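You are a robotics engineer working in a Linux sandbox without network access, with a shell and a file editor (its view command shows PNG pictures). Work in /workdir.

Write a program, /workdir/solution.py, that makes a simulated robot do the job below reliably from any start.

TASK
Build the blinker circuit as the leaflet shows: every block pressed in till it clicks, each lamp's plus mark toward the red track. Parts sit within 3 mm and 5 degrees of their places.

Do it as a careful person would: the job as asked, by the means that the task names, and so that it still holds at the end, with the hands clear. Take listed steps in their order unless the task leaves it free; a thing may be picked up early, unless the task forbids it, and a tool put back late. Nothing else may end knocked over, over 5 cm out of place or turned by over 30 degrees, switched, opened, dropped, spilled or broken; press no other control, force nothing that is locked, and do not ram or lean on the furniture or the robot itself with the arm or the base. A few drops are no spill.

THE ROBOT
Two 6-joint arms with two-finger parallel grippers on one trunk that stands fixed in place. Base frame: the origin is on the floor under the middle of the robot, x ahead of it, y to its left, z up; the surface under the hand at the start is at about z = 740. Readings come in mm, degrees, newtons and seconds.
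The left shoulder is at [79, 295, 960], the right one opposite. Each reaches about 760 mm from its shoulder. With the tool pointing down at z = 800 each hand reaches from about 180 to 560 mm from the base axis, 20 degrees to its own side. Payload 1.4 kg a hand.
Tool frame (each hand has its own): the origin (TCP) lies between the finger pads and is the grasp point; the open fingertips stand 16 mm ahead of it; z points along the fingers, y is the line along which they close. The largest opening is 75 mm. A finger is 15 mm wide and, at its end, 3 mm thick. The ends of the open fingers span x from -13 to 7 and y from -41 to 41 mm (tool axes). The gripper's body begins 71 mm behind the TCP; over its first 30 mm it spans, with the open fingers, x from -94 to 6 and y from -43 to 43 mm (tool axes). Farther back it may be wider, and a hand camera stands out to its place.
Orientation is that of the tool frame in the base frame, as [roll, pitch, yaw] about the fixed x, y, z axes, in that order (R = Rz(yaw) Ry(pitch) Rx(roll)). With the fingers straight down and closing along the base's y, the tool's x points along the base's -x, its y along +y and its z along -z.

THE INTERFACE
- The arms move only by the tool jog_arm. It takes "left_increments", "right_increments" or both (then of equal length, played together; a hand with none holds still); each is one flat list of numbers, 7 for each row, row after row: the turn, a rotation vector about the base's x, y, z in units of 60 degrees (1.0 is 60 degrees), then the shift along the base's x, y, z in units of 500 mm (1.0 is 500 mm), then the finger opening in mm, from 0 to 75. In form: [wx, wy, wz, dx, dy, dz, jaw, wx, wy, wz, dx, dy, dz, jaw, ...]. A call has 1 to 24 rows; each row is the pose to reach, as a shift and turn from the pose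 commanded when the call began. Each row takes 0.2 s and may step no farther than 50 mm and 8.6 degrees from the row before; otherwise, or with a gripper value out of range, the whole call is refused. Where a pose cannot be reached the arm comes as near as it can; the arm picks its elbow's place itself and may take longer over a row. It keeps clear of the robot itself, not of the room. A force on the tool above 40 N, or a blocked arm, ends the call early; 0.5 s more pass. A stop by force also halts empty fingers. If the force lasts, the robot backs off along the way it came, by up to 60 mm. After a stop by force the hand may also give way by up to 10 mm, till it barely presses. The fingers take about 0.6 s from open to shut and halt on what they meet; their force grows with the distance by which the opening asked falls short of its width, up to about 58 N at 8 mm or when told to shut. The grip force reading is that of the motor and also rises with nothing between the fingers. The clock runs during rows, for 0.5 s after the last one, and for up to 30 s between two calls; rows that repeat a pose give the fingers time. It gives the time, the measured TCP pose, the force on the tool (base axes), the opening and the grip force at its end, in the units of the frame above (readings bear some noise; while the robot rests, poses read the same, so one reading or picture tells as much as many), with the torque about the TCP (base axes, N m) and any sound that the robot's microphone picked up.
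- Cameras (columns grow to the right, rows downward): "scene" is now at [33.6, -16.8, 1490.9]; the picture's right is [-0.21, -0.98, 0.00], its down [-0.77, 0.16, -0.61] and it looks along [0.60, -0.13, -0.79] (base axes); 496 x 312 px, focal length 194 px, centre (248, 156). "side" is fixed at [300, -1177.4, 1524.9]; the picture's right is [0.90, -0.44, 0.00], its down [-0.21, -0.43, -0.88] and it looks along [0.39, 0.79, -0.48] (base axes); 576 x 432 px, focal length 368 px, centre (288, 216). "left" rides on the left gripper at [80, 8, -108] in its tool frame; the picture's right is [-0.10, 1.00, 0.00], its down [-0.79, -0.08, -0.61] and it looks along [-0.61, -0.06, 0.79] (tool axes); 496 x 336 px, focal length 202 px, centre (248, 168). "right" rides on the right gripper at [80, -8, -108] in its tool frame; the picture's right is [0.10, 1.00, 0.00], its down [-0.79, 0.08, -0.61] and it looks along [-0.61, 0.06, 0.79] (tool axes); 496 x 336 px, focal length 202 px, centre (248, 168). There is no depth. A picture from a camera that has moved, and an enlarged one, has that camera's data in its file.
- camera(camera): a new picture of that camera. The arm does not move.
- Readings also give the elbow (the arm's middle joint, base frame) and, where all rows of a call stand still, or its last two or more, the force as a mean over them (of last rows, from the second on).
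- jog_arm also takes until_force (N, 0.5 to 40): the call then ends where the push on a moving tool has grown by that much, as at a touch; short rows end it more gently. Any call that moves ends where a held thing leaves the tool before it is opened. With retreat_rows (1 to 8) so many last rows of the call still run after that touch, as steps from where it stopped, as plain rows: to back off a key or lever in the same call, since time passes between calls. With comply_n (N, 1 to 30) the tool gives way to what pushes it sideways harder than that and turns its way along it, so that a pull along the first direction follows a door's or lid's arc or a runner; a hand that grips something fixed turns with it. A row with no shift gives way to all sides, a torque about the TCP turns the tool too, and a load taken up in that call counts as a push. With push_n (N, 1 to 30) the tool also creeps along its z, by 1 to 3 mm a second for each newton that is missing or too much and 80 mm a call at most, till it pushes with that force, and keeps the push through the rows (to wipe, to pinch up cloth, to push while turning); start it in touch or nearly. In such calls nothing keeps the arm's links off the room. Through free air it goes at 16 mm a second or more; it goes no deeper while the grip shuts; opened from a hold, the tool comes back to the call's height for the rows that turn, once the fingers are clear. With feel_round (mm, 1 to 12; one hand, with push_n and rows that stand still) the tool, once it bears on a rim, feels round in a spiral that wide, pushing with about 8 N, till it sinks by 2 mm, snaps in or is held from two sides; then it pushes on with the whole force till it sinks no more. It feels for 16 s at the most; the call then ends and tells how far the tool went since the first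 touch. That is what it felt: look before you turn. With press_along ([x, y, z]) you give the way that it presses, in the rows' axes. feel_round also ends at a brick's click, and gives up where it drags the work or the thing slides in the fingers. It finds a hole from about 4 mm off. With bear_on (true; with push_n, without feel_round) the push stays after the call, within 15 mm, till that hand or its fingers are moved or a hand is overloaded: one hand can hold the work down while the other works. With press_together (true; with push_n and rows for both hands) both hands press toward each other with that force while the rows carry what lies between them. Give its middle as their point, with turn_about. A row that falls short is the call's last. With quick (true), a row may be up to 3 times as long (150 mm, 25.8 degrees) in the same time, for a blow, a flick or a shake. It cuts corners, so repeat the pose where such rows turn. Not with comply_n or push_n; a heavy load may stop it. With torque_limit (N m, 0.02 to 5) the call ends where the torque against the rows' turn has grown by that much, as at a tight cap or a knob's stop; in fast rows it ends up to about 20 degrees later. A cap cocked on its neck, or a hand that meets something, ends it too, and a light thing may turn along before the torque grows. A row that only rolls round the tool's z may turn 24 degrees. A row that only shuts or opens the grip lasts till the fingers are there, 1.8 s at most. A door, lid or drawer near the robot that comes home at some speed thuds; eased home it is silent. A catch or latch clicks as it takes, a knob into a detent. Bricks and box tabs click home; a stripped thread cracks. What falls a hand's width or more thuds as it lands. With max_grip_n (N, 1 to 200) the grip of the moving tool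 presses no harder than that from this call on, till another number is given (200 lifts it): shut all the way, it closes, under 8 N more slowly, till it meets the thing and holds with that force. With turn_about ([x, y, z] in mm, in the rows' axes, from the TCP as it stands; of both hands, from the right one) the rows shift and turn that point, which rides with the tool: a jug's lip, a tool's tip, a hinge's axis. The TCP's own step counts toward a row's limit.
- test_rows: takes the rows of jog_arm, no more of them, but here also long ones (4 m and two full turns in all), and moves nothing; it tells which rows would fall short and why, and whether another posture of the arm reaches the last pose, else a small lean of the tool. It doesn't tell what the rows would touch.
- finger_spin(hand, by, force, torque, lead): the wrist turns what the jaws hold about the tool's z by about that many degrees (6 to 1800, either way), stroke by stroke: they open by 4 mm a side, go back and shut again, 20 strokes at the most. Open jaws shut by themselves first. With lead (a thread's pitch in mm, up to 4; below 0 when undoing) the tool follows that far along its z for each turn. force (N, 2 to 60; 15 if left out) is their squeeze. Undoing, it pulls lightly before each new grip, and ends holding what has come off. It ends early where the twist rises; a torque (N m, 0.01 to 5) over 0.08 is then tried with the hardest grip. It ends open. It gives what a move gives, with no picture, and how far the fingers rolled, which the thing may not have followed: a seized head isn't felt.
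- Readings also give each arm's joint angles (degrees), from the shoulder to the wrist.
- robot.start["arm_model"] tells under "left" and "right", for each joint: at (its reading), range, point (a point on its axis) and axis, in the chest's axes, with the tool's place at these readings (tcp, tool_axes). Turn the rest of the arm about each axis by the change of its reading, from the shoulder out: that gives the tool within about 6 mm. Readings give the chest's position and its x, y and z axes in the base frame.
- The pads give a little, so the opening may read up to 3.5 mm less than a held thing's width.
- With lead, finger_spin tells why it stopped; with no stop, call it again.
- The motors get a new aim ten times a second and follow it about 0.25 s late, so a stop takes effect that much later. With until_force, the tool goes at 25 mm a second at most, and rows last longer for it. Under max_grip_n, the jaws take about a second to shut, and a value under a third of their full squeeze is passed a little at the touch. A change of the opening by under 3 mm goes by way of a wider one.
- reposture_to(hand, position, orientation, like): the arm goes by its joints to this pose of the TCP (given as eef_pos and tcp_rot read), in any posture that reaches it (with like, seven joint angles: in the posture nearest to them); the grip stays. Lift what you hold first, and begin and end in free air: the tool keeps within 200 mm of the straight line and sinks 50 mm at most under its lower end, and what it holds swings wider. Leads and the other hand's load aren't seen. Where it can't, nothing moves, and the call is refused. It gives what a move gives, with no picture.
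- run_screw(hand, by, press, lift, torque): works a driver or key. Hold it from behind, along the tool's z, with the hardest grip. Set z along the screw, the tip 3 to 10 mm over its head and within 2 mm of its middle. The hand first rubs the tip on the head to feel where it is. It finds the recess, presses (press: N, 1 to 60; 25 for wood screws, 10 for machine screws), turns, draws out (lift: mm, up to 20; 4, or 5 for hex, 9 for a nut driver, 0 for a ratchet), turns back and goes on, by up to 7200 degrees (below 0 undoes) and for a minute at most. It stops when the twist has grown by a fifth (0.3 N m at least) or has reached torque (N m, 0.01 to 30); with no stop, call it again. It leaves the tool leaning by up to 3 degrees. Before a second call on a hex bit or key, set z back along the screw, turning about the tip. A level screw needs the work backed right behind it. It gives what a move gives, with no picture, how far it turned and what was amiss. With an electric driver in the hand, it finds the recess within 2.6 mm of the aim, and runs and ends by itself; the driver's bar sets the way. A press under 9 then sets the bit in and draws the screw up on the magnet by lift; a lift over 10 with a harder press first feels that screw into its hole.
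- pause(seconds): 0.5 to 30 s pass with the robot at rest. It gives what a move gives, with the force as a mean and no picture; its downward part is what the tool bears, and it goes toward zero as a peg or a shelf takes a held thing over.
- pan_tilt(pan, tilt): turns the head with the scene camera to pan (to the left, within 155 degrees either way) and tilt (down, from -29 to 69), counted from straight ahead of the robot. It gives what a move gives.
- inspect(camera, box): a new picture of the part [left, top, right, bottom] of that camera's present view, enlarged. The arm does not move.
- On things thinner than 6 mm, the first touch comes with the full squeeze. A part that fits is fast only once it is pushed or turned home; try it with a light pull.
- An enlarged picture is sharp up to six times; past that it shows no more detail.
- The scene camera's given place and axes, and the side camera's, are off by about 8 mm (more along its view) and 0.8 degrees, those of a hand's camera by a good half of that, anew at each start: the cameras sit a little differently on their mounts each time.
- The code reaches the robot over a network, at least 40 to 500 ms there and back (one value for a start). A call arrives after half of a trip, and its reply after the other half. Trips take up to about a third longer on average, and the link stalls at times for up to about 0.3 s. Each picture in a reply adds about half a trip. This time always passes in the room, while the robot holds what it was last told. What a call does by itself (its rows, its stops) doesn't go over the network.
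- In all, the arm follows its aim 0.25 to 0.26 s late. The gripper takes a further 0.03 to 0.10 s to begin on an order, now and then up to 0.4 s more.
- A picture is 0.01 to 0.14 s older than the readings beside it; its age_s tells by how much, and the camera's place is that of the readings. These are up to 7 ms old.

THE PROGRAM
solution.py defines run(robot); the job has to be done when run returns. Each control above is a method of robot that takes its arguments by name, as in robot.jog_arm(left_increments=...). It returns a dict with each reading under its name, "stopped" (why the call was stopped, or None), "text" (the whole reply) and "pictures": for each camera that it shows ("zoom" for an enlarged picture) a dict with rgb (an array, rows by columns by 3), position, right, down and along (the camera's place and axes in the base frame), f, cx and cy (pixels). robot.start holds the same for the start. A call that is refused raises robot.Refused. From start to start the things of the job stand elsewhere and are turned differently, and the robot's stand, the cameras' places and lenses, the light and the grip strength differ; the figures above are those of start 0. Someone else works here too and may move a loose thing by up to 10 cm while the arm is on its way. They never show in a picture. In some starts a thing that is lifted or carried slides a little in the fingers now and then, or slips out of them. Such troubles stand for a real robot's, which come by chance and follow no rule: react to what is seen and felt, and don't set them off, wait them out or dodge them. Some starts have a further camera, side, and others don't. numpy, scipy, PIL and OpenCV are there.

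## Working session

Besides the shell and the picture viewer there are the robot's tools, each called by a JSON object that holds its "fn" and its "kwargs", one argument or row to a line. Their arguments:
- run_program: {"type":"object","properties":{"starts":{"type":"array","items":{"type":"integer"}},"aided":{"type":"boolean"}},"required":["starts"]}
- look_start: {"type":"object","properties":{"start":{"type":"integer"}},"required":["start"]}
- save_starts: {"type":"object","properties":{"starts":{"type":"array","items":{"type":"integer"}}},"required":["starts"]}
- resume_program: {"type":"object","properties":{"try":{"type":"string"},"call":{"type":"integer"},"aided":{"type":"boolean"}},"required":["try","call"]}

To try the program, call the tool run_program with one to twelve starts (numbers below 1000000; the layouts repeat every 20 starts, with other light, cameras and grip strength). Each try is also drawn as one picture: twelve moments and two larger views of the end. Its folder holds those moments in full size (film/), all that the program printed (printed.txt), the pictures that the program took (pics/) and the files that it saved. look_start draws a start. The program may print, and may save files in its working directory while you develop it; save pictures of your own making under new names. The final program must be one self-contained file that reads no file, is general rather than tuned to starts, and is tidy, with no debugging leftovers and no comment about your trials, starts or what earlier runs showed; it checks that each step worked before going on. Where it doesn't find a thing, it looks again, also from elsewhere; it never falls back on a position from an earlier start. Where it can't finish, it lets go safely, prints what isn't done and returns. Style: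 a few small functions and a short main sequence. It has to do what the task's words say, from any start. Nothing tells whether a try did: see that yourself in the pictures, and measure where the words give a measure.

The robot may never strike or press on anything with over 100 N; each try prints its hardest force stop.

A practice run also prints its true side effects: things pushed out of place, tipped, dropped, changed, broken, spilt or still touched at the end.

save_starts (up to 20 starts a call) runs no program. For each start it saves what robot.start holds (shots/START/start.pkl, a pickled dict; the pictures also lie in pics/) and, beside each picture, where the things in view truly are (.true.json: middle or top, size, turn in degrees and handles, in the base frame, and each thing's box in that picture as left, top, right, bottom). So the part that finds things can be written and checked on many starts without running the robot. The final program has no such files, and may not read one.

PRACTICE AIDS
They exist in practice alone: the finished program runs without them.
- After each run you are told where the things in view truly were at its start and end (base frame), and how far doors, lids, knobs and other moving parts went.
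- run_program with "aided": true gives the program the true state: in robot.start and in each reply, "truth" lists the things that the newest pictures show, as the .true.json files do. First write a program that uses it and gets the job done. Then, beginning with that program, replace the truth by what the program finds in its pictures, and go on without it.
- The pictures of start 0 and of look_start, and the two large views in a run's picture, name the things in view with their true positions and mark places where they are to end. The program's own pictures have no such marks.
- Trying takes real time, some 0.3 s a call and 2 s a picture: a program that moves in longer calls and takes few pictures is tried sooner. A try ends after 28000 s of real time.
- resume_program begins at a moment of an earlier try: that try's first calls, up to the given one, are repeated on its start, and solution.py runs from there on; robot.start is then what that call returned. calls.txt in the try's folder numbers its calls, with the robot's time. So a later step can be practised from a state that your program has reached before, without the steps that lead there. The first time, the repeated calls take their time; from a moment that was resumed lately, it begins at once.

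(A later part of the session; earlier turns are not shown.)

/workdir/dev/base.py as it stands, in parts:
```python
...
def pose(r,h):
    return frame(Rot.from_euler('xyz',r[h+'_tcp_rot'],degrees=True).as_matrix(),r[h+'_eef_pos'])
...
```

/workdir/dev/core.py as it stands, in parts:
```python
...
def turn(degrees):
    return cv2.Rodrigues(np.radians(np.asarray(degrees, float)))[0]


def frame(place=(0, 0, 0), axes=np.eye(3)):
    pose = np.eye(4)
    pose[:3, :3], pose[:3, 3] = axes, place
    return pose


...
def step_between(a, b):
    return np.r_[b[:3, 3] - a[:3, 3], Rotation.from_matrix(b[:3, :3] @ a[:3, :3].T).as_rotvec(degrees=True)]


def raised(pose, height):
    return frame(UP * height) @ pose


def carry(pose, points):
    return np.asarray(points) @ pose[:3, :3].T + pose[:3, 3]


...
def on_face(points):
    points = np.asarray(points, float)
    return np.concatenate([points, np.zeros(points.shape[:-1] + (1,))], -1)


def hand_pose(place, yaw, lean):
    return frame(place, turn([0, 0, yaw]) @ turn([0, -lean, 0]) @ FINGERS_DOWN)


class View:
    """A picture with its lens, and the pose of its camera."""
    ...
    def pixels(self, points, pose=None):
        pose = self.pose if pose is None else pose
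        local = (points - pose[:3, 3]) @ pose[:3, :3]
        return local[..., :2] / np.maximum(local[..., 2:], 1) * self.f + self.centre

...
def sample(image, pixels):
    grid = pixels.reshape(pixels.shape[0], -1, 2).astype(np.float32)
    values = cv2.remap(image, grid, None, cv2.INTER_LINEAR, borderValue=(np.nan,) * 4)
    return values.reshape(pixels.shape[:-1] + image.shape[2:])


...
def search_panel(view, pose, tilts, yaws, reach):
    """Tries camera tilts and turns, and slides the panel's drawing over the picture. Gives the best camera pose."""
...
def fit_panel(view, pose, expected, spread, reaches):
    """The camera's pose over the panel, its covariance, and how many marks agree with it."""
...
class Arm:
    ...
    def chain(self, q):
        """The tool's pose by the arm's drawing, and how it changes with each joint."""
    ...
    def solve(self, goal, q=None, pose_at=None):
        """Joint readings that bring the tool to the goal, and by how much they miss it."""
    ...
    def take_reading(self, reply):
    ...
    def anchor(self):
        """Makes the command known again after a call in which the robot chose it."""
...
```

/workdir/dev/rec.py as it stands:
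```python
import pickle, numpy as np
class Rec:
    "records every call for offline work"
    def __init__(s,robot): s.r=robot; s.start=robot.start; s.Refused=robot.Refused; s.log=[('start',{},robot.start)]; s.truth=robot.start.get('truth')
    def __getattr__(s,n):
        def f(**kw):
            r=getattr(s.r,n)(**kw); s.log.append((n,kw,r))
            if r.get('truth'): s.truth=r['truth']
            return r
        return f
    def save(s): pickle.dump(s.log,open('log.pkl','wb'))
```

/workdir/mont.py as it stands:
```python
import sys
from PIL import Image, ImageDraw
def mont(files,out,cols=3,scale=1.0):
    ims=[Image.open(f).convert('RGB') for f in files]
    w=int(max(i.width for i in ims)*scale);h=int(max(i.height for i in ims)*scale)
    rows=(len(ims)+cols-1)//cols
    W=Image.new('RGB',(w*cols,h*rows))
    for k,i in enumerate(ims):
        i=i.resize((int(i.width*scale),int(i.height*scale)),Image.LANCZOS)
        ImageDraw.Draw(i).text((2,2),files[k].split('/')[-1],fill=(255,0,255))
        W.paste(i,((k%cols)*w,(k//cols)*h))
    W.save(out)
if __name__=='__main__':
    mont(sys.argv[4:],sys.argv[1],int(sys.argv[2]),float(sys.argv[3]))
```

```bash
cd /workdir && cat > solution.py <<'E'
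import sys; sys.path.insert(0,'/workdir/dev')
from ex import *
K=np.array([80,80,80,10,10,10.])
def path(a,aims,**kw):
    rows=[]
    for q in aims:
        s=step_between(a.command,a.chain(q)[0]); rows+=[*(s[3:]/60),*(s[:3]/500),a.jaw]
    r=a.robot.jog_arm(**{a.side+'_increments':[float(x) for x in rows]},**kw)
    a.aim=aims[-1]; a.command=a.chain(a.aim)[0]; a.take_reading(r); return r
def run(robot):
    class R: start=pickle.load(open('/workdir/runs/009_start8/log.pkl','rb'))[0][2]
    a=Arm(R,'left'); a.robot=robot; a.jaw=0
    def T(): return [t for t in a.reply['truth'] if t['name'].startswith('blue r') and abs(t['centre'][1]-35)<100][0]
    def say(tag):
        r=a.reply;t=T(); print(tag,a.chain(a.q)[0][:3,3],r.get('left_mean force'),[l for l in r['text'].split('\n') if not l.startswith(('left','right','chest','head','t:'))],t['centre'],t['foot_top_z'][0],t['yaw'],t['tilt'])
    r=robot.jog_arm(left_increments=[0,0,0,0,0,30/500,0]+[0,0,0,0,0,60/500,0]*3); a.take_reading(r)
    seated=a.chain(a.q)[0]; fk=lambda q:a.chain(q)[0]; ik=lambda p:a.solve(p,pose_at=fk)[0]
    a.anchor(); a.jog(ik(raised(seated,45)),hold=1)
    goal=frame((32,-85,0))@seated; offs=[]
    for d in ((0,0,30),(1,0,22),(0,1,26),(-1,-1,20),(2,2,24),(0,0,20)):
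        q=ik(frame(d)@goal); a.jog(q+a.FRICTION*np.sign(q-a.q),hold=1); offs.append(T()['centre']-fk(a.q)[:3,3])
    off=np.mean(offs,0); print('off',off,np.std(offs,0)); goal[:3,3]=[466,-10,781]-off
    touch=raised(goal,13); qs=ik(touch); J2=np.eye(6)[1]; f=np.array([.38,1.0,.6,.7,.78,.55])
    def miss():
        p,J=a.chain(a.q); d=(touch[2,3]-p[2,3])/J[2,1]; return step_between(fk(a.q+J2*d),touch),d
    q=qs-J2*0.8; b=q-(f+.8); m=q-(.8-f*.7)
    path(a,[(a.aim+b)/2,b,b,m]+[m+(q+f-m)*k/4 for k in range(1,5)]+[q+f]*2)
    for i in range(8):
        e,d=miss(); print('miss',e,d)
        if np.linalg.norm(e[:2])<.5: break
        J=a.chain(a.q)[1]; dq=np.zeros(6); dq[[1,3,4]]=np.linalg.solve(J[:3][:,[1,3,4]],np.r_[e[:2],0]); dq[1]=0
        w=np.abs(dq)>0.05; q=a.q+dq; rest=a.q+J2*(a.aim-a.q)
        b=q-(f+.6); m=q-(.6-f*.7)
        path(a,[np.where(w,x,rest) for x in [b,b,m]+[m+(q+f-m)*k/3 for k in range(1,4)]+[q+f]*2])
    e,d=miss(); rest=a.q+J2*(a.aim-a.q)
    path(a,[rest+J2*(d+1.0)*k/6 for k in range(1,7)]+[rest+J2*(d+1.0)]*2); say('tip')
    qe=ik(goal); J=a.chain(qe)[1]
    for F in (4,8,12,16,20,25,30,35,10,0,-6,-10,-14):
        aim=qe+np.degrees(np.degrees(J[2])/1000*-F/K)+f*J2*np.sign(F)
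        path(a,[a.aim+(aim-a.aim)*k/4 for k in range(1,5)]+[aim]*2); say(F)
E
```

```text
(no output)
```

{"fn": "resume_program", "kwargs": {
  "try": "009_start8",
  "call": 135,
  "aided": true
}}

```text
start 8: the program crashed; ended at 176 s after 22 calls; force stops 0; side effects: bl r3 is still touched; picture: runs/015_start8/film.png
truly, at the start (base frame, mm): transistor block middle [496.0, 215.0, 774.0], turned -90.0 degrees; transistor block middle [336.0, -321.0, 774.0], turned 0.0 degrees; capacitor block middle [336.0, 215.0, 776.0], turned -90.0 degrees; capacitor block middle [496.0, -321.0, 776.0], turned -90.0 degrees; yellow resistor block middle [416.0, -255.0, 773.0], turned -90.0 degrees; yellow resistor block middle [336.0, 281.0, 773.0], turned 0.0 degrees; blue resistor block middle [416.0, 281.0, 773.0], turned -90.0 degrees; blue resistor block middle [496.0, -255.0, 773.0], turned 0.0 degrees; red lamp block middle [416.0, -321.0, 776.0], turned -90.0 degrees; green lamp block middle [416.0, 215.0, 776.0], turned 0.0 degrees; key block middle [336.0, -255.0, 774.0], turned -90.0 degrees; bridge block middle [496.0, 281.0, 770.0], turned -90.0 degrees; knurled nut middle [519.0, -445.0, 757.0], turned 180.0 degrees; socket panel middle [426.0, -20.0, 762.0], turned -90.0 degrees; blue work board middle [416.0, -20.0, 753.0], turned -90.0 degrees; red banana plug middle [520.0, 360.0, 746.0], turned 94.0 degrees
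truly, at the end (base frame, mm): transistor block middle [496.0, 215.0, 774.0], turned -90.0 degrees; transistor block middle [336.0, -321.0, 774.0], turned 0.0 degrees; capacitor block middle [336.0, 215.0, 776.0], turned -90.0 degrees; capacitor block middle [496.0, -321.0, 776.0], turned -90.0 degrees; yellow resistor block middle [416.0, -255.0, 773.0], turned -90.0 degrees; blue resistor block middle [561.0, -86.0, 888.0], turned -93.0 degrees; blue resistor block middle [496.0, -255.0, 773.0], turned 0.0 degrees; red lamp block middle [416.0, -321.0, 776.0], turned -90.0 degrees; green lamp block middle [416.0, 215.0, 776.0], turned 0.0 degrees; key block middle [336.0, -255.0, 774.0], turned -90.0 degrees; bridge block middle [496.0, 281.0, 770.0], turned -90.0 degrees; blinker leaflet middle [711.0, -84.0, 873.0], turned -97.0 degrees; socket panel middle [433.0, -25.0, 762.0], turned -92.0 degrees; blue work board middle [416.0, -20.0, 753.0], turned -90.0 degrees; knurled nut middle [519.0, -445.0, 757.0], turned 180.0 degrees; class computer middle [641.0, -540.0, 777.0], turned 0.0 degrees
off [  1.63   3.51 -15.76] [1.06 1.18 0.54]
miss [ 0.94  1.02 -0.    0.02  0.1  -0.04] 0.3024786428837515
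miss [ 0.35 -0.26 -0.   -0.1   0.1  -0.18] 0.28178619797588783
tip [463.6  -13.65 808.16] [-2.88, 2.0, 1.65] [] [466.0, -10.0, 793.0] 773.0 -90.0 0
4 [464.13 -13.84 796.21] [2.49, -1.44, 6.51] ['heard: snap'] [466.0, -10.0, 781.0] 761.0 -90.0 0
8 [463.85 -13.67 795.18] [3.09, -2.43, 10.54] [] [466.0, -10.0, 781.0] 761.0 -90.0 0
12 [462.9  -13.89 794.07] [0.23, 0.09, 13.35] [] [466.0, -10.0, 781.0] 761.0 -90.0 0
16 [462.49 -13.71 793.46] [0.64, -0.89, 17.38] [] [466.0, -10.0, 781.0] 761.0 -90.0 0
20 [461.23 -12.53 791.42] [-0.41, -0.44, 20.39] [] [466.0, -10.0, 781.0] 761.0 -90.0 0
25 [459.82 -10.91 788.96] [-1.64, 0.31, 25.31] [] [466.0, -10.0, 781.0] 761.0 -90.0 0
30 [457.96  -9.54 783.51] [1.65, -2.17, 28.11] [] [466.0, -10.0, 781.0] 761.0 -90.0 0
35 [463.8  -13.99 796.  ] None ['stops so far: 1', 'stopped in row 1 (left hand): the arm was blocked; the commanded pose is now the measured one'] [466.0, -10.0, 781.0] 761.0 -90.0 0
10 [528.81 -64.94 853.65] [-2.13, 1.76, -0.53] ['heard: pop', 'stops so far: 1'] [532.0, -64.0, 836.0] 810.0 -92.0 16
Traceback (most recent call last):
  File "solution.py", line 40, in run
    path(a,[a.aim+(aim-a.aim)*k/4 for k in range(1,5)]+[aim]*2); say(F)
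                                                                 ~~~^^^
  File "solution.py", line 15, in say
    r=a.reply;t=T(); print(tag,a.chain(a.q)[0][:3,3],r.get('left_mean force'),[l for l in r['text'].split('\n') if not l.startswith(('left','right','chest','head','t:'))],t['centre'],t['foot_top_z'][0],t['yaw'],t['tilt'])
                ~^^
  File "solution.py", line 13, in T
    def T(): return [t for t in a.reply['truth'] if t['name'].startswith('blue r') and abs(t['centre'][1]-35)<100][0]
                    ~~~~~~~~~~~~~~~~~~~~~~~~~~~~~~~~~~~~~~~~~~~~~~~~~~~~~~~~~~~~~~~~~~~~~~~~~~~~~~~~~~~~~~~~~~~~~~^^^
IndexError: list index out of range
```

```bash
cd /workdir && ls runs/002_start13/pics runs/003_start13/pics | grep png | tr '\n' ' '; ls -t pics | head -30 | tr '\n' ' '; grep -c . runs/002_start13/calls.txt; cat runs/002_start13/solution.py | head -40
```

```text
000_left.png 000_right.png 000_scene.png 000_side.png 000_left.png 000_right.png 000_scene.png 000_side.png 001_zoom.png 002_zoom.png 003_zoom.png 004_zoom.png 005_zoom.png 006_zoom.png 007_zoom.png 008_zoom.png 009_zoom.png m.png all_scene.png grep: runs/002_start13/calls.txt: No such file or directory
cat: runs/002_start13/solution.py: No such file or directory
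```

```bash
cd /workdir && python3 mont.py pics/m.png 3 1 runs/003_start13/pics/00[1-9]_zoom.png
```

```text
(no output)
```

View /workdir/pics/m.png

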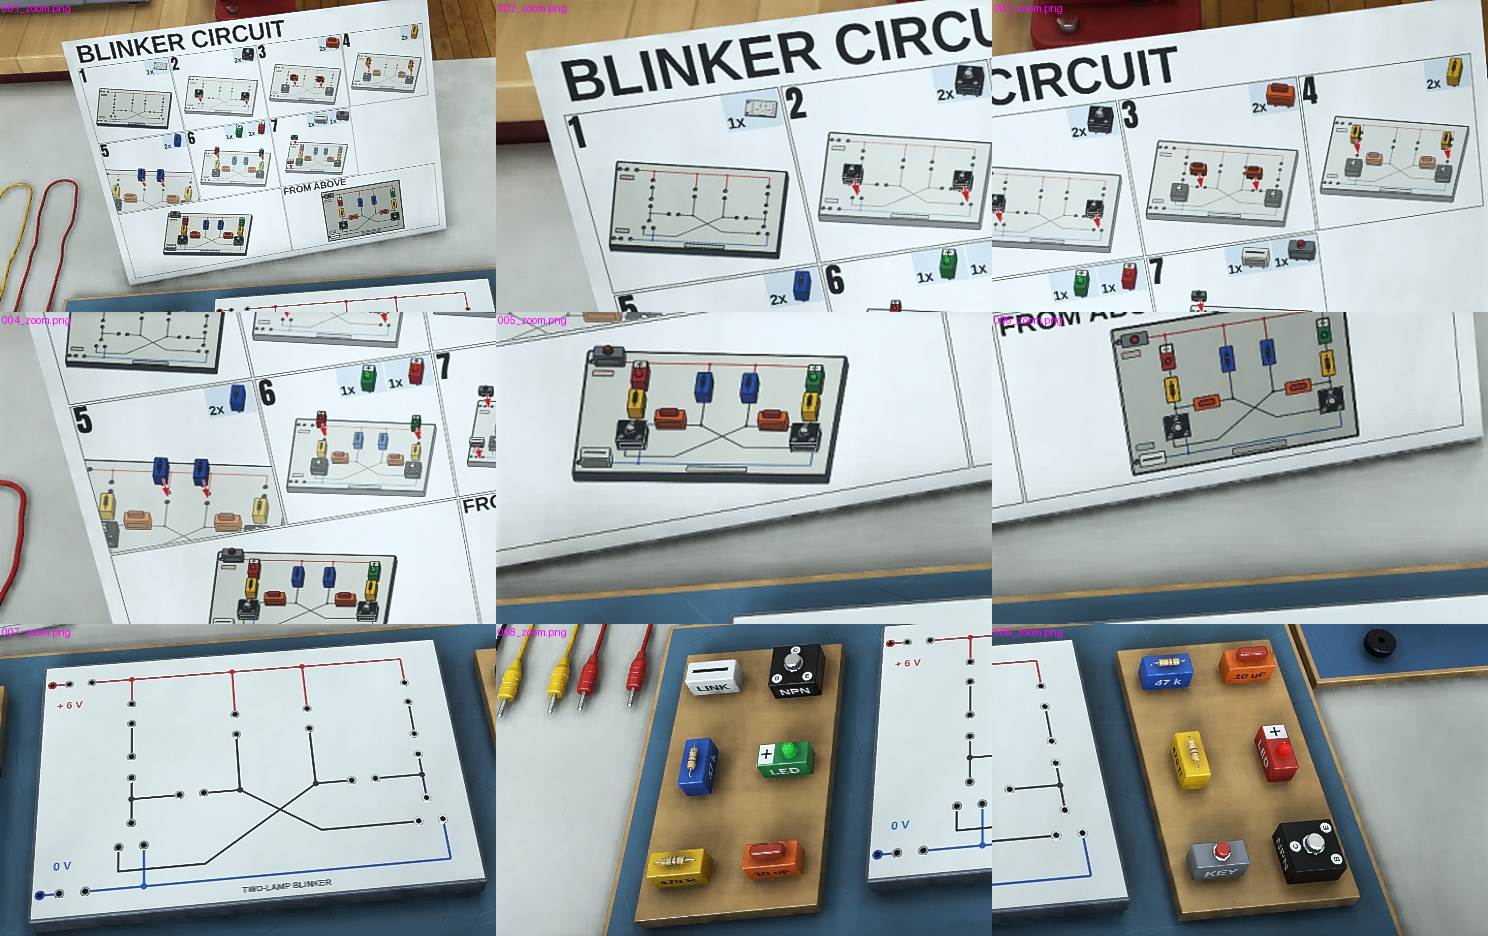

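```bash
cd /workdir && cat > dev/reach.py <<'E'
import sys; sys.path.insert(0,'/workdir/dev')
from ex import *
class R: start=pickle.load(open('/workdir/runs/009_start8/log.pkl','rb'))[0][2]
A={s:Arm(R,s) for s in('left','right')}
for a in A.values(): a.base=frame(-O)
def ok(a,p,yaw,lean):
    g=hand_pose(np.array(p)+[0,0,20],yaw,lean); q,m=a.solve(g,a.solve(hand_pose((-50,a.sign*150,100),0,15),a.zero)[0])
    if m>.1: return None
    return q
def show(side,name,p,yaws):
    a=A[side]
    for yaw in yaws:
        out=[]
        for lean in (0,10,20,30,35,40,45):
            q=ok(a,p,yaw,lean)
            out.append('   -    ' if q is None else f'{q[2]:3.0f}/{q[5]:4.0f}')
        print(f'{side[0]} {name:8s} {yaw:4d} ',' | '.join(out))
T=lambda x,y:(x-426,y+20,-8)
print('lean 0 10 20 30 35 40 45: J3/J6')
show('right','park',(-92,138,0),(0,90)); show('left','park',(-92,138,0),(-90,0,90))
show('right','red',T(416,-321),(-90,0,90)); show('right','key',T(336,-255),(0,90)); show('left','green',T(416,215),(-90,0,90))
show('right','green>',(58,-135,0),(-90,0,90)); show('left','red>',(58,95,0),(-90,0)); show('left','key>',(92,138,0),(-90,0))
show('left','tr',T(496,215),(-90,0)); show('left','link',T(496,281),(-90,0,90)); show('right','cap',T(496,-321),(-90,0,90));show('right','blue',T(496,-255),(-90,0,90))
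show('left','cap>',(-20,48,0),(-90,0)); show('right','cap>',(-20,-88,0),(0,90)); show('left','blue>',(40,10,0),(-90,0)); show('right','blue>',(40,-50,0),(0,90))
E
python3 dev/reach.py
```

```text
lean 0 10 20 30 35 40 45: J3/J6
r park        0   30/  53 |  52/  55 |  66/  57 |  76/  58 |  80/  58 |  84/  58 |  87/  58
r park       90     -     |  52/ -32 |  71/ -33 |  86/ -32 |  92/ -32 |  98/ -31 | 103/ -30
l park      -90  110/ -50 | 117/ -54 | 123/ -57 | 129/ -60 | 131/ -61 | 133/ -63 | 135/ -64
l park        0  107/  30 | 117/  32 | 127/  33 | 136/  34 | 140/  35 | 144/  35 | 148/  34
l park       90  124/ 117 |    -     |    -     |    -     |    -     |    -     |    -    
r red       -90  109/  80 | 110/  84 | 110/  89 | 110/  94 | 109/  98 | 107/ 101 | 106/ 105
r red         0   97/  -3 | 110/  -3 | 122/  -3 | 133/  -3 | 138/  -3 | 143/  -3 | 148/  -3
r red        90  110/ -86 | 110/ -91 | 109/ -96 | 107/-102 | 105/-105 | 103/-109 | 101/-113
r key         0  120/   8 | 131/   9 | 141/   9 | 151/  10 | 156/  10 | 161/  10 | 166/  10
r key        90  129/ -72 | 131/ -78 | 132/ -83 | 132/ -90 | 132/ -94 | 131/ -98 | 130/-102
l green     -90  104/ -70 | 107/ -74 | 110/ -78 | 111/ -83 | 112/ -85 | 112/ -88 | 111/ -90
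l green       0   94/  12 | 107/  13 | 119/  13 | 130/  13 | 135/  13 | 140/  13 | 145/  13
l green      90  110/  97 | 108/ 101 | 104/ 107 | 100/ 113 |  97/ 116 |    -     |    -    
r green>    -90   84/ 103 |  79/ 107 |  73/ 112 |  64/ 117 |    -     |    -     |    -    
r green>      0   59/  17 |  78/  18 |  93/  18 | 106/  18 | 112/  18 | 118/  18 | 123/  17
r green>     90   72/ -66 |  79/ -69 |  84/ -72 |  88/ -75 |  89/ -76 |  90/ -78 |  91/ -79
l red>      -90   52/ -58 |  64/ -60 |  73/ -62 |  81/ -64 |  84/ -65 |  87/ -65 |  89/ -65
l red>        0   38/  26 |  64/  27 |  81/  27 |  95/  27 | 101/  27 | 106/  26 | 111/  25
l key>      -90   46/ -64 |  57/ -66 |  65/ -69 |  72/ -71 |  74/ -72 |  76/ -73 |  78/ -74
l key>        0     -     |  57/  21 |  76/  21 |  92/  21 |  98/  20 | 104/  20 | 110/  19
l tr        -90   77/ -74 |  81/ -77 |  84/ -80 |  85/ -84 |  86/ -86 |  86/ -88 |  85/ -90
l tr          0   62/  10 |  80/  10 |  96/  11 | 109/  11 | 115/  10 | 121/  10 | 126/  10
l link      -90   83/ -82 |  84/ -86 |  84/ -90 |  83/ -94 |  82/ -96 |  81/ -99 |  79/-102
l link        0   65/   2 |  83/   2 |  99/   2 | 112/   2 | 118/   2 | 123/   2 | 128/   2
l link       90   84/  87 |  84/  91 |  83/  95 |  80/ 100 |  79/ 102 |  76/ 105 |  74/ 109
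r cap       -90   83/  82 |  84/  85 |  84/  89 |  83/  94 |  82/  96 |  81/  99 |  79/ 102
r cap         0   65/  -2 |  83/  -3 |  98/  -3 | 112/  -3 | 118/  -3 | 123/  -3 | 128/  -2
r cap        90   84/ -87 |  84/ -91 |  83/ -95 |  80/-100 |  78/-103 |  76/-106 |  73/-109
r blue      -90   84/  90 |  83/  94 |  81/  98 |  77/ 103 |  75/ 106 |  72/ 110 |  69/ 113
r blue        0   64/   5 |  83/   6 |  98/   6 | 111/   6 | 117/   6 | 123/   5 | 128/   5
r blue       90   81/ -78 |  83/ -82 |  84/ -86 |  84/ -90 |  84/ -92 |  83/ -95 |  82/ -98
l cap>      -90   70/ -48 |  82/ -50 |  91/ -52 | 100/ -53 | 103/ -53 | 107/ -53 | 110/ -53
l cap>        0   67/  35 |  82/  37 |  94/  38 | 105/  38 | 109/  38 | 114/  37 | 118/  36
r cap>        0   84/  26 |  97/  28 | 109/  29 | 119/  29 | 124/  29 | 129/  28 | 133/  28
r cap>       90   90/ -56 |  97/ -59 | 104/ -61 | 109/ -64 | 112/ -65 | 114/ -66 | 116/ -67
l blue>     -90     -     |  44/ -51 |  61/ -52 |  73/ -53 |  78/ -53 |  83/ -53 |  87/ -52
l blue>       0     -     |  44/  36 |  66/  37 |  80/  37 |  87/  36 |  92/  35 |  98/  34
r blue>       0   50/  27 |  70/  28 |  86/  29 |  98/  29 | 104/  29 | 110/  28 | 114/  27
r blue>      90   59/ -56 |  70/ -59 |  79/ -61 |  87/ -62 |  90/ -63 |  93/ -63 |  95/ -63
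```

```bash
cd /workdir && cat > dev/t1.py <<'E'
import sys; sys.path.insert(0,'/workdir/dev')
from ex import *
log=pickle.load(open('runs/009_start8/log.pkl','rb'))
class R: start=log[0][2]
a=Arm(R,'left'); vs=[View(r['pictures']['zoom']) for n,k,r in log if n=='inspect'][:3]
view, grey = vs[0], np.max([v.rgb.mean(2) for v in vs], 0)
print(a.mount,a.gap,np.percentile(grey,[1,60]))
parts = ndimage.label(grey < (np.percentile(grey, 60) + np.percentile(grey, 1)) / 2)[0]
tips, seen = np.array([(4.7, s * (a.gap / 2 + 2), 16) for s in (-1, 1)]), []
for tip in tips:
    column, row = view.pixels(tip + [-12, np.sign(tip[1]) * 6, -22], a.mount).astype(int)
    rows, columns = np.nonzero(parts == parts[row, column]); end = rows < rows.min() + view.f / 100
    print(column,row,parts[row,column],columns[end].mean(), rows[end].mean(),view.pixels(tip,a.mount))
cv2.imwrite('pics/m.png',cv2.resize(grey,None,fx=2,fy=2))
E
python3 dev/t1.py
```

```text
[[  -0.1    -0.79   -0.61   79.47]
 [   1.     -0.08   -0.06    7.88]
 [   0.     -0.61    0.79 -107.97]
 [   0.      0.      0.      1.  ]] 74.9 [ 39.33 200.33]
116 245 101 122.15 186.6 [138.37 178.55]
389 225 5 443.8475991649269 2.0187891440501042 [359.16 160.24][ WARN:0@0.470] global loadsave.cpp:1063 imwrite_ Unsupported depth image for selected encoder is fallbacked to CV_8U.
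```

View /workdir/pics/m.png

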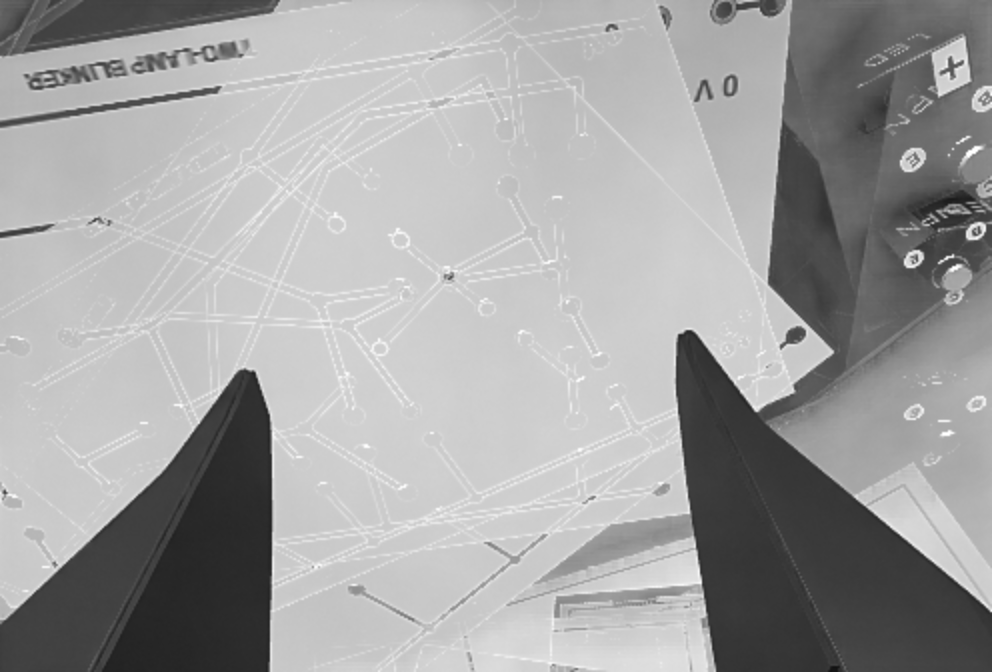

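```bash
cd /workdir && cat > dev/col.py <<'E'
import sys; sys.path.insert(0,'/workdir/dev')
from ex import *
import glob,os
B=[('tr',496,215,0),('tr',336,-321,90),('cap',336,215,90),('cap',496,-321,90),('yellow',416,-255,0),('yellow',336,281,90),('blue',416,281,0),('blue',496,-255,90),('red',416,-321,0),('green',416,215,90),('key',336,-255,90),('link',496,281,90)]
out=[]
for d in sorted(glob.glob('shots/*/start.pkl'),key=lambda s:int(s.split('/')[1])):
    st=pickle.load(open(d,'rb'))
    for side in('left','right'):
        v=View(st['pictures'][side]); v.pose=frame(-O)@v.read_pose
        g=search_panel(v,v.pose,(-6,-3,0,3,6),range(-9,10,3),40)
        p,c,m=fit_panel(v,g,v.pose,np.diag([20,20,10,5,5,5.])**2,(7,4,2))
        if m<60: continue
        v.pose=p; w=np.nanpercentile(sample(v.rgb,v.pixels(on_face(np.stack(np.meshgrid(np.arange(-100,101,10),np.arange(-160,161,10)),-1)))).reshape(-1,3),75,axis=0)
        out.append((d,side,v,w,m))
pickle.dump(out,open('dev/startviews.pkl','wb')); print(len(out))
for d,side,v,w,m in out: print(d.split('/')[1],side[0],m,w.round(),end=' | ')
E
time python3 dev/col.py
```

```text
36
0 l 203 [199. 198. 195.] | 0 r 178 [244. 245. 237.] | 1 l 239 [227. 237. 240.] | 1 r 230 [204. 210. 211.] | 2 l 193 [194. 199. 194.] | 2 r 221 [213. 216. 211.] | 3 l 152 [227. 225. 221.] | 3 r 206 [206. 210. 209.] | 4 l 133 [179. 188. 184.] | 4 r 203 [186. 188. 182.] | 5 l 163 [203. 210. 208.] | 5 r 193 [234. 235. 226.] | 6 r 205 [232. 235. 232.] | 7 l 214 [205. 209. 204.] | 7 r 230 [215. 214. 207.] | 8 l 233 [210. 213. 209.] | 8 r 107 [255. 254. 242.] | 9 l 191 [188. 193. 192.] | 9 r 122 [208. 213. 209.] | 10 l 207 [188. 183. 178.] | 10 r 203 [206. 213. 213.] | 11 r 210 [247. 254. 255.] | 12 l 229 [220. 214. 203.] | 12 r 245 [204. 209. 205.] | 13 r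 102 [236. 235. 232.] | 14 l 69 [254. 255. 255.] | 14 r 188 [253. 254. 250.] | 15 l 218 [199. 201. 195.] | 16 l 190 [200. 207. 205.] | 16 r 92 [242. 231. 218.] | 17 l 229 [214. 219. 215.] | 17 r 215 [207. 211. 207.] | 18 l 154 [194. 192. 184.] | 18 r 234 [202. 205. 200.] | 19 l 221 [179. 185. 182.] | 19 r 209 [204. 201. 197.] | 
real	0m19.861s
user	0m17.839s
sys	0m2.156s
```

```bash
cd /workdir && cat > dev/col2.py <<'E'
import sys; sys.path.insert(0,'/workdir/dev')
from ex import *
B=[('tr',496,215,0),('tr',336,-321,90),('cap',336,215,90),('cap',496,-321,90),('yellow',416,-255,0),('yellow',336,281,90),('blue',416,281,0),('blue',496,-255,90),('red',416,-321,0),('green',416,215,90),('key',336,-255,90),('link',496,281,90)]
V=pickle.load(open('dev/startviews.pkl','rb')); S={}; ims=[]
def hsv(rgb): return cv2.cvtColor(np.float32(rgb).reshape(-1,1,3),cv2.COLOR_RGB2HSV).reshape(-1,3)
for d,side,v,w,m in V:
    def add(k,pts):
        px=v.pixels(np.array(pts,float))
        if px[:,1].max()>225: return
        c=sample(v.rgb,px[None])[0]/w
        if not np.isnan(c).any(): S.setdefault(k,[]).append(np.median(c,0))
    for k,x,y,yaw in B:
        if (y>0)!=(side=='left'): continue
        P=frame((x-426,y+20,-8),turn([0,0,yaw])); e=carry(inv(P),v.pose[:3,3]); hw=19 if k=='tr' else 9.5
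        add(k+' top',carry(P,[(a,b*(hw-3.5),22) for a in(-15,-8,0) for b in(-1,1)]))
        if abs(e[0])>70: add(k+' side',carry(P,[(np.sign(e[0])*19,b,c) for b in(-5,0,5) for c in(7,15)]))
        if abs(e[1])>70: add(k+' side',carry(P,[(b,np.sign(e[1])*hw,c) for b in(-15,-14,14,15) for c in(7,15)]))
    s=1 if side=='left' else -1
    for x in(-50,30): add('tray',[(x+a,s*268+b,-8) for a in(-4,0,4) for b in(-9,0,9)])
    for x in(-90,0): add('board',[(x+a,s*190+b,-21) for a in(-4,0,4) for b in(-3,0,3)])
    add('table',[(-90+a,s*400+b,-34) for a in(-9,0,9) for b in(-9,0,9)])
    ims.append(np.uint8(np.clip(v.rgb/w*215,0,255)))
for k in sorted(S):
    h=hsv(S[k]); h[:,0]=(h[:,0]+30)%360-30
    print(f'{k:12s}',len(h),'H',np.percentile(h[:,0],[3,50,97]).round(),'S',np.percentile(h[:,1],[3,50,97]),'V',np.percentile(h[:,2],[3,50,97]))
cv2.imwrite('pics/m.png',np.vstack([np.hstack(ims[i*3:i*3+3]) for i in (0,4,8)])[...,::-1])
E
python3 dev/col2.py
```

```text
blue side    59 H [  5. 225. 253.] S [0.01 0.35 0.73] V [0.12 0.36 0.53]
blue top     36 H [ 17. 225. 237.] S [0.04 0.5  0.72] V [0.12 0.6  0.68]
board        72 H [192. 207. 210.] S [0.08 0.39 0.42] V [0.28 0.4  0.45]
cap side     55 H [18. 19. 24.] S [0.69 0.82 0.9 ] V [0.44 0.61 0.85]
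cap top      36 H [ 5. 13. 20.] S [0.57 0.73 0.78] V [0.6  0.72 0.88]
green side   18 H [ 81. 126. 134.] S [0.43 0.54 0.61] V [0.26 0.35 0.39]
green top    17 H [126. 131. 134.] S [0.53 0.58 0.63] V [0.47 0.51 0.55]
key side     38 H [-12.  30. 311.] S [0.01 0.04 0.41] V [0.19 0.33 0.41]
key top      19 H [-27.  -5. 320.] S [0.04 0.08 0.15] V [0.54 0.59 0.64]
link side    21 H [ -0.  36. 324.] S [0.01 0.02 0.18] V [0.22 0.59 0.86]
link top     17 H [-23.  22. 298.] S [0.01 0.01 0.03] V [0.35 1.04 1.1 ]
red side     38 H [ 5.  6. 21.] S [0.59 0.82 0.85] V [0.38 0.48 0.53]
red top      19 H [-7.  4.  9.] S [0.11 0.74 0.77] V [0.19 0.74 0.78]
table        35 H [24. 42. 61.] S [0.01 0.03 0.06] V [0.7  0.84 0.9 ]
tr side      56 H [ 21.  29. 258.] S [0.01 0.16 0.6 ] V [0.12 0.21 0.42]
tr top       36 H [  8.  32. 278.] S [0.01 0.09 0.18] V [0.13 0.24 0.4 ]
tray         72 H [32. 33. 36.] S [0.08 0.5  0.52] V [0.16 0.75 0.83]
yellow side  58 H [36. 41. 43.] S [0.66 0.85 0.9 ] V [0.41 0.67 0.82]
yellow top   36 H [41. 43. 46.] S [0.66 0.75 0.81] V [0.72 0.89 1.  ]
```

View /workdir/pics/m.png

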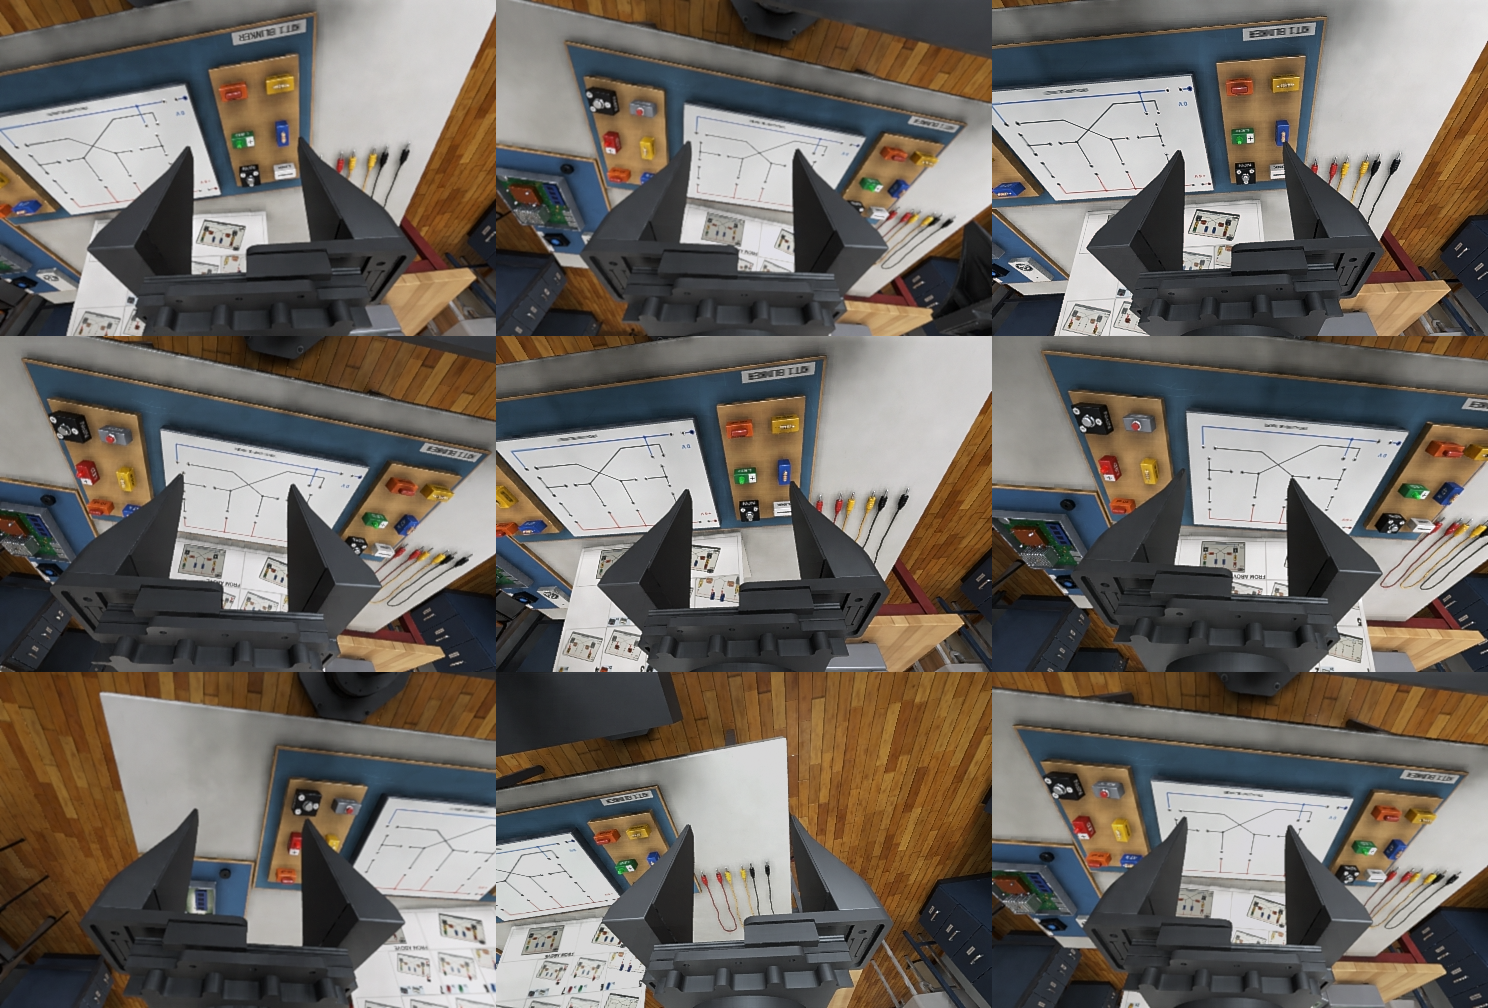

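```bash
cd /workdir && cat > dev/col3.py <<'E'
import sys; sys.path.insert(0,'/workdir/dev')
from ex import *
B=[('tr',496,215,0),('tr',336,-321,90),('cap',336,215,90),('yellow',416,-255,0),('red',416,-321,0),('green',416,215,90),('key',336,-255,90),('link',496,281,90)]
V=pickle.load(open('dev/startviews.pkl','rb')); out=[]
g=np.stack(np.meshgrid(np.arange(-25,25,.2),-np.arange(-25,25,.2)),-1)
for k,x,y,yaw in B:
    P=frame((x-426,y+20,14),turn([0,0,yaw])); ims=[]
    for d,side,v,w,m in V:
        px=v.pixels(carry(P,on_face(g)))
        if (y>0)!=(side=='left') or px[...,1].max()>235: continue
        im=sample(v.rgb,px)/w
        if not np.isnan(im).any(): ims.append(im)
    im=np.uint8(np.clip(np.median(ims,0)*215,0,255)).copy()
    for t in range(-20,21,10):
        for u in range(-20,21,10): cv2.circle(im,(125+5*t,125+5*u),1,(255,0,255),-1)
    out.append(im)
cv2.imwrite('pics/m.png',np.vstack([np.hstack(out[:4]),np.hstack(out[4:])])[...,::-1])
E
python3 dev/col3.py
```

```text
(no output)
```

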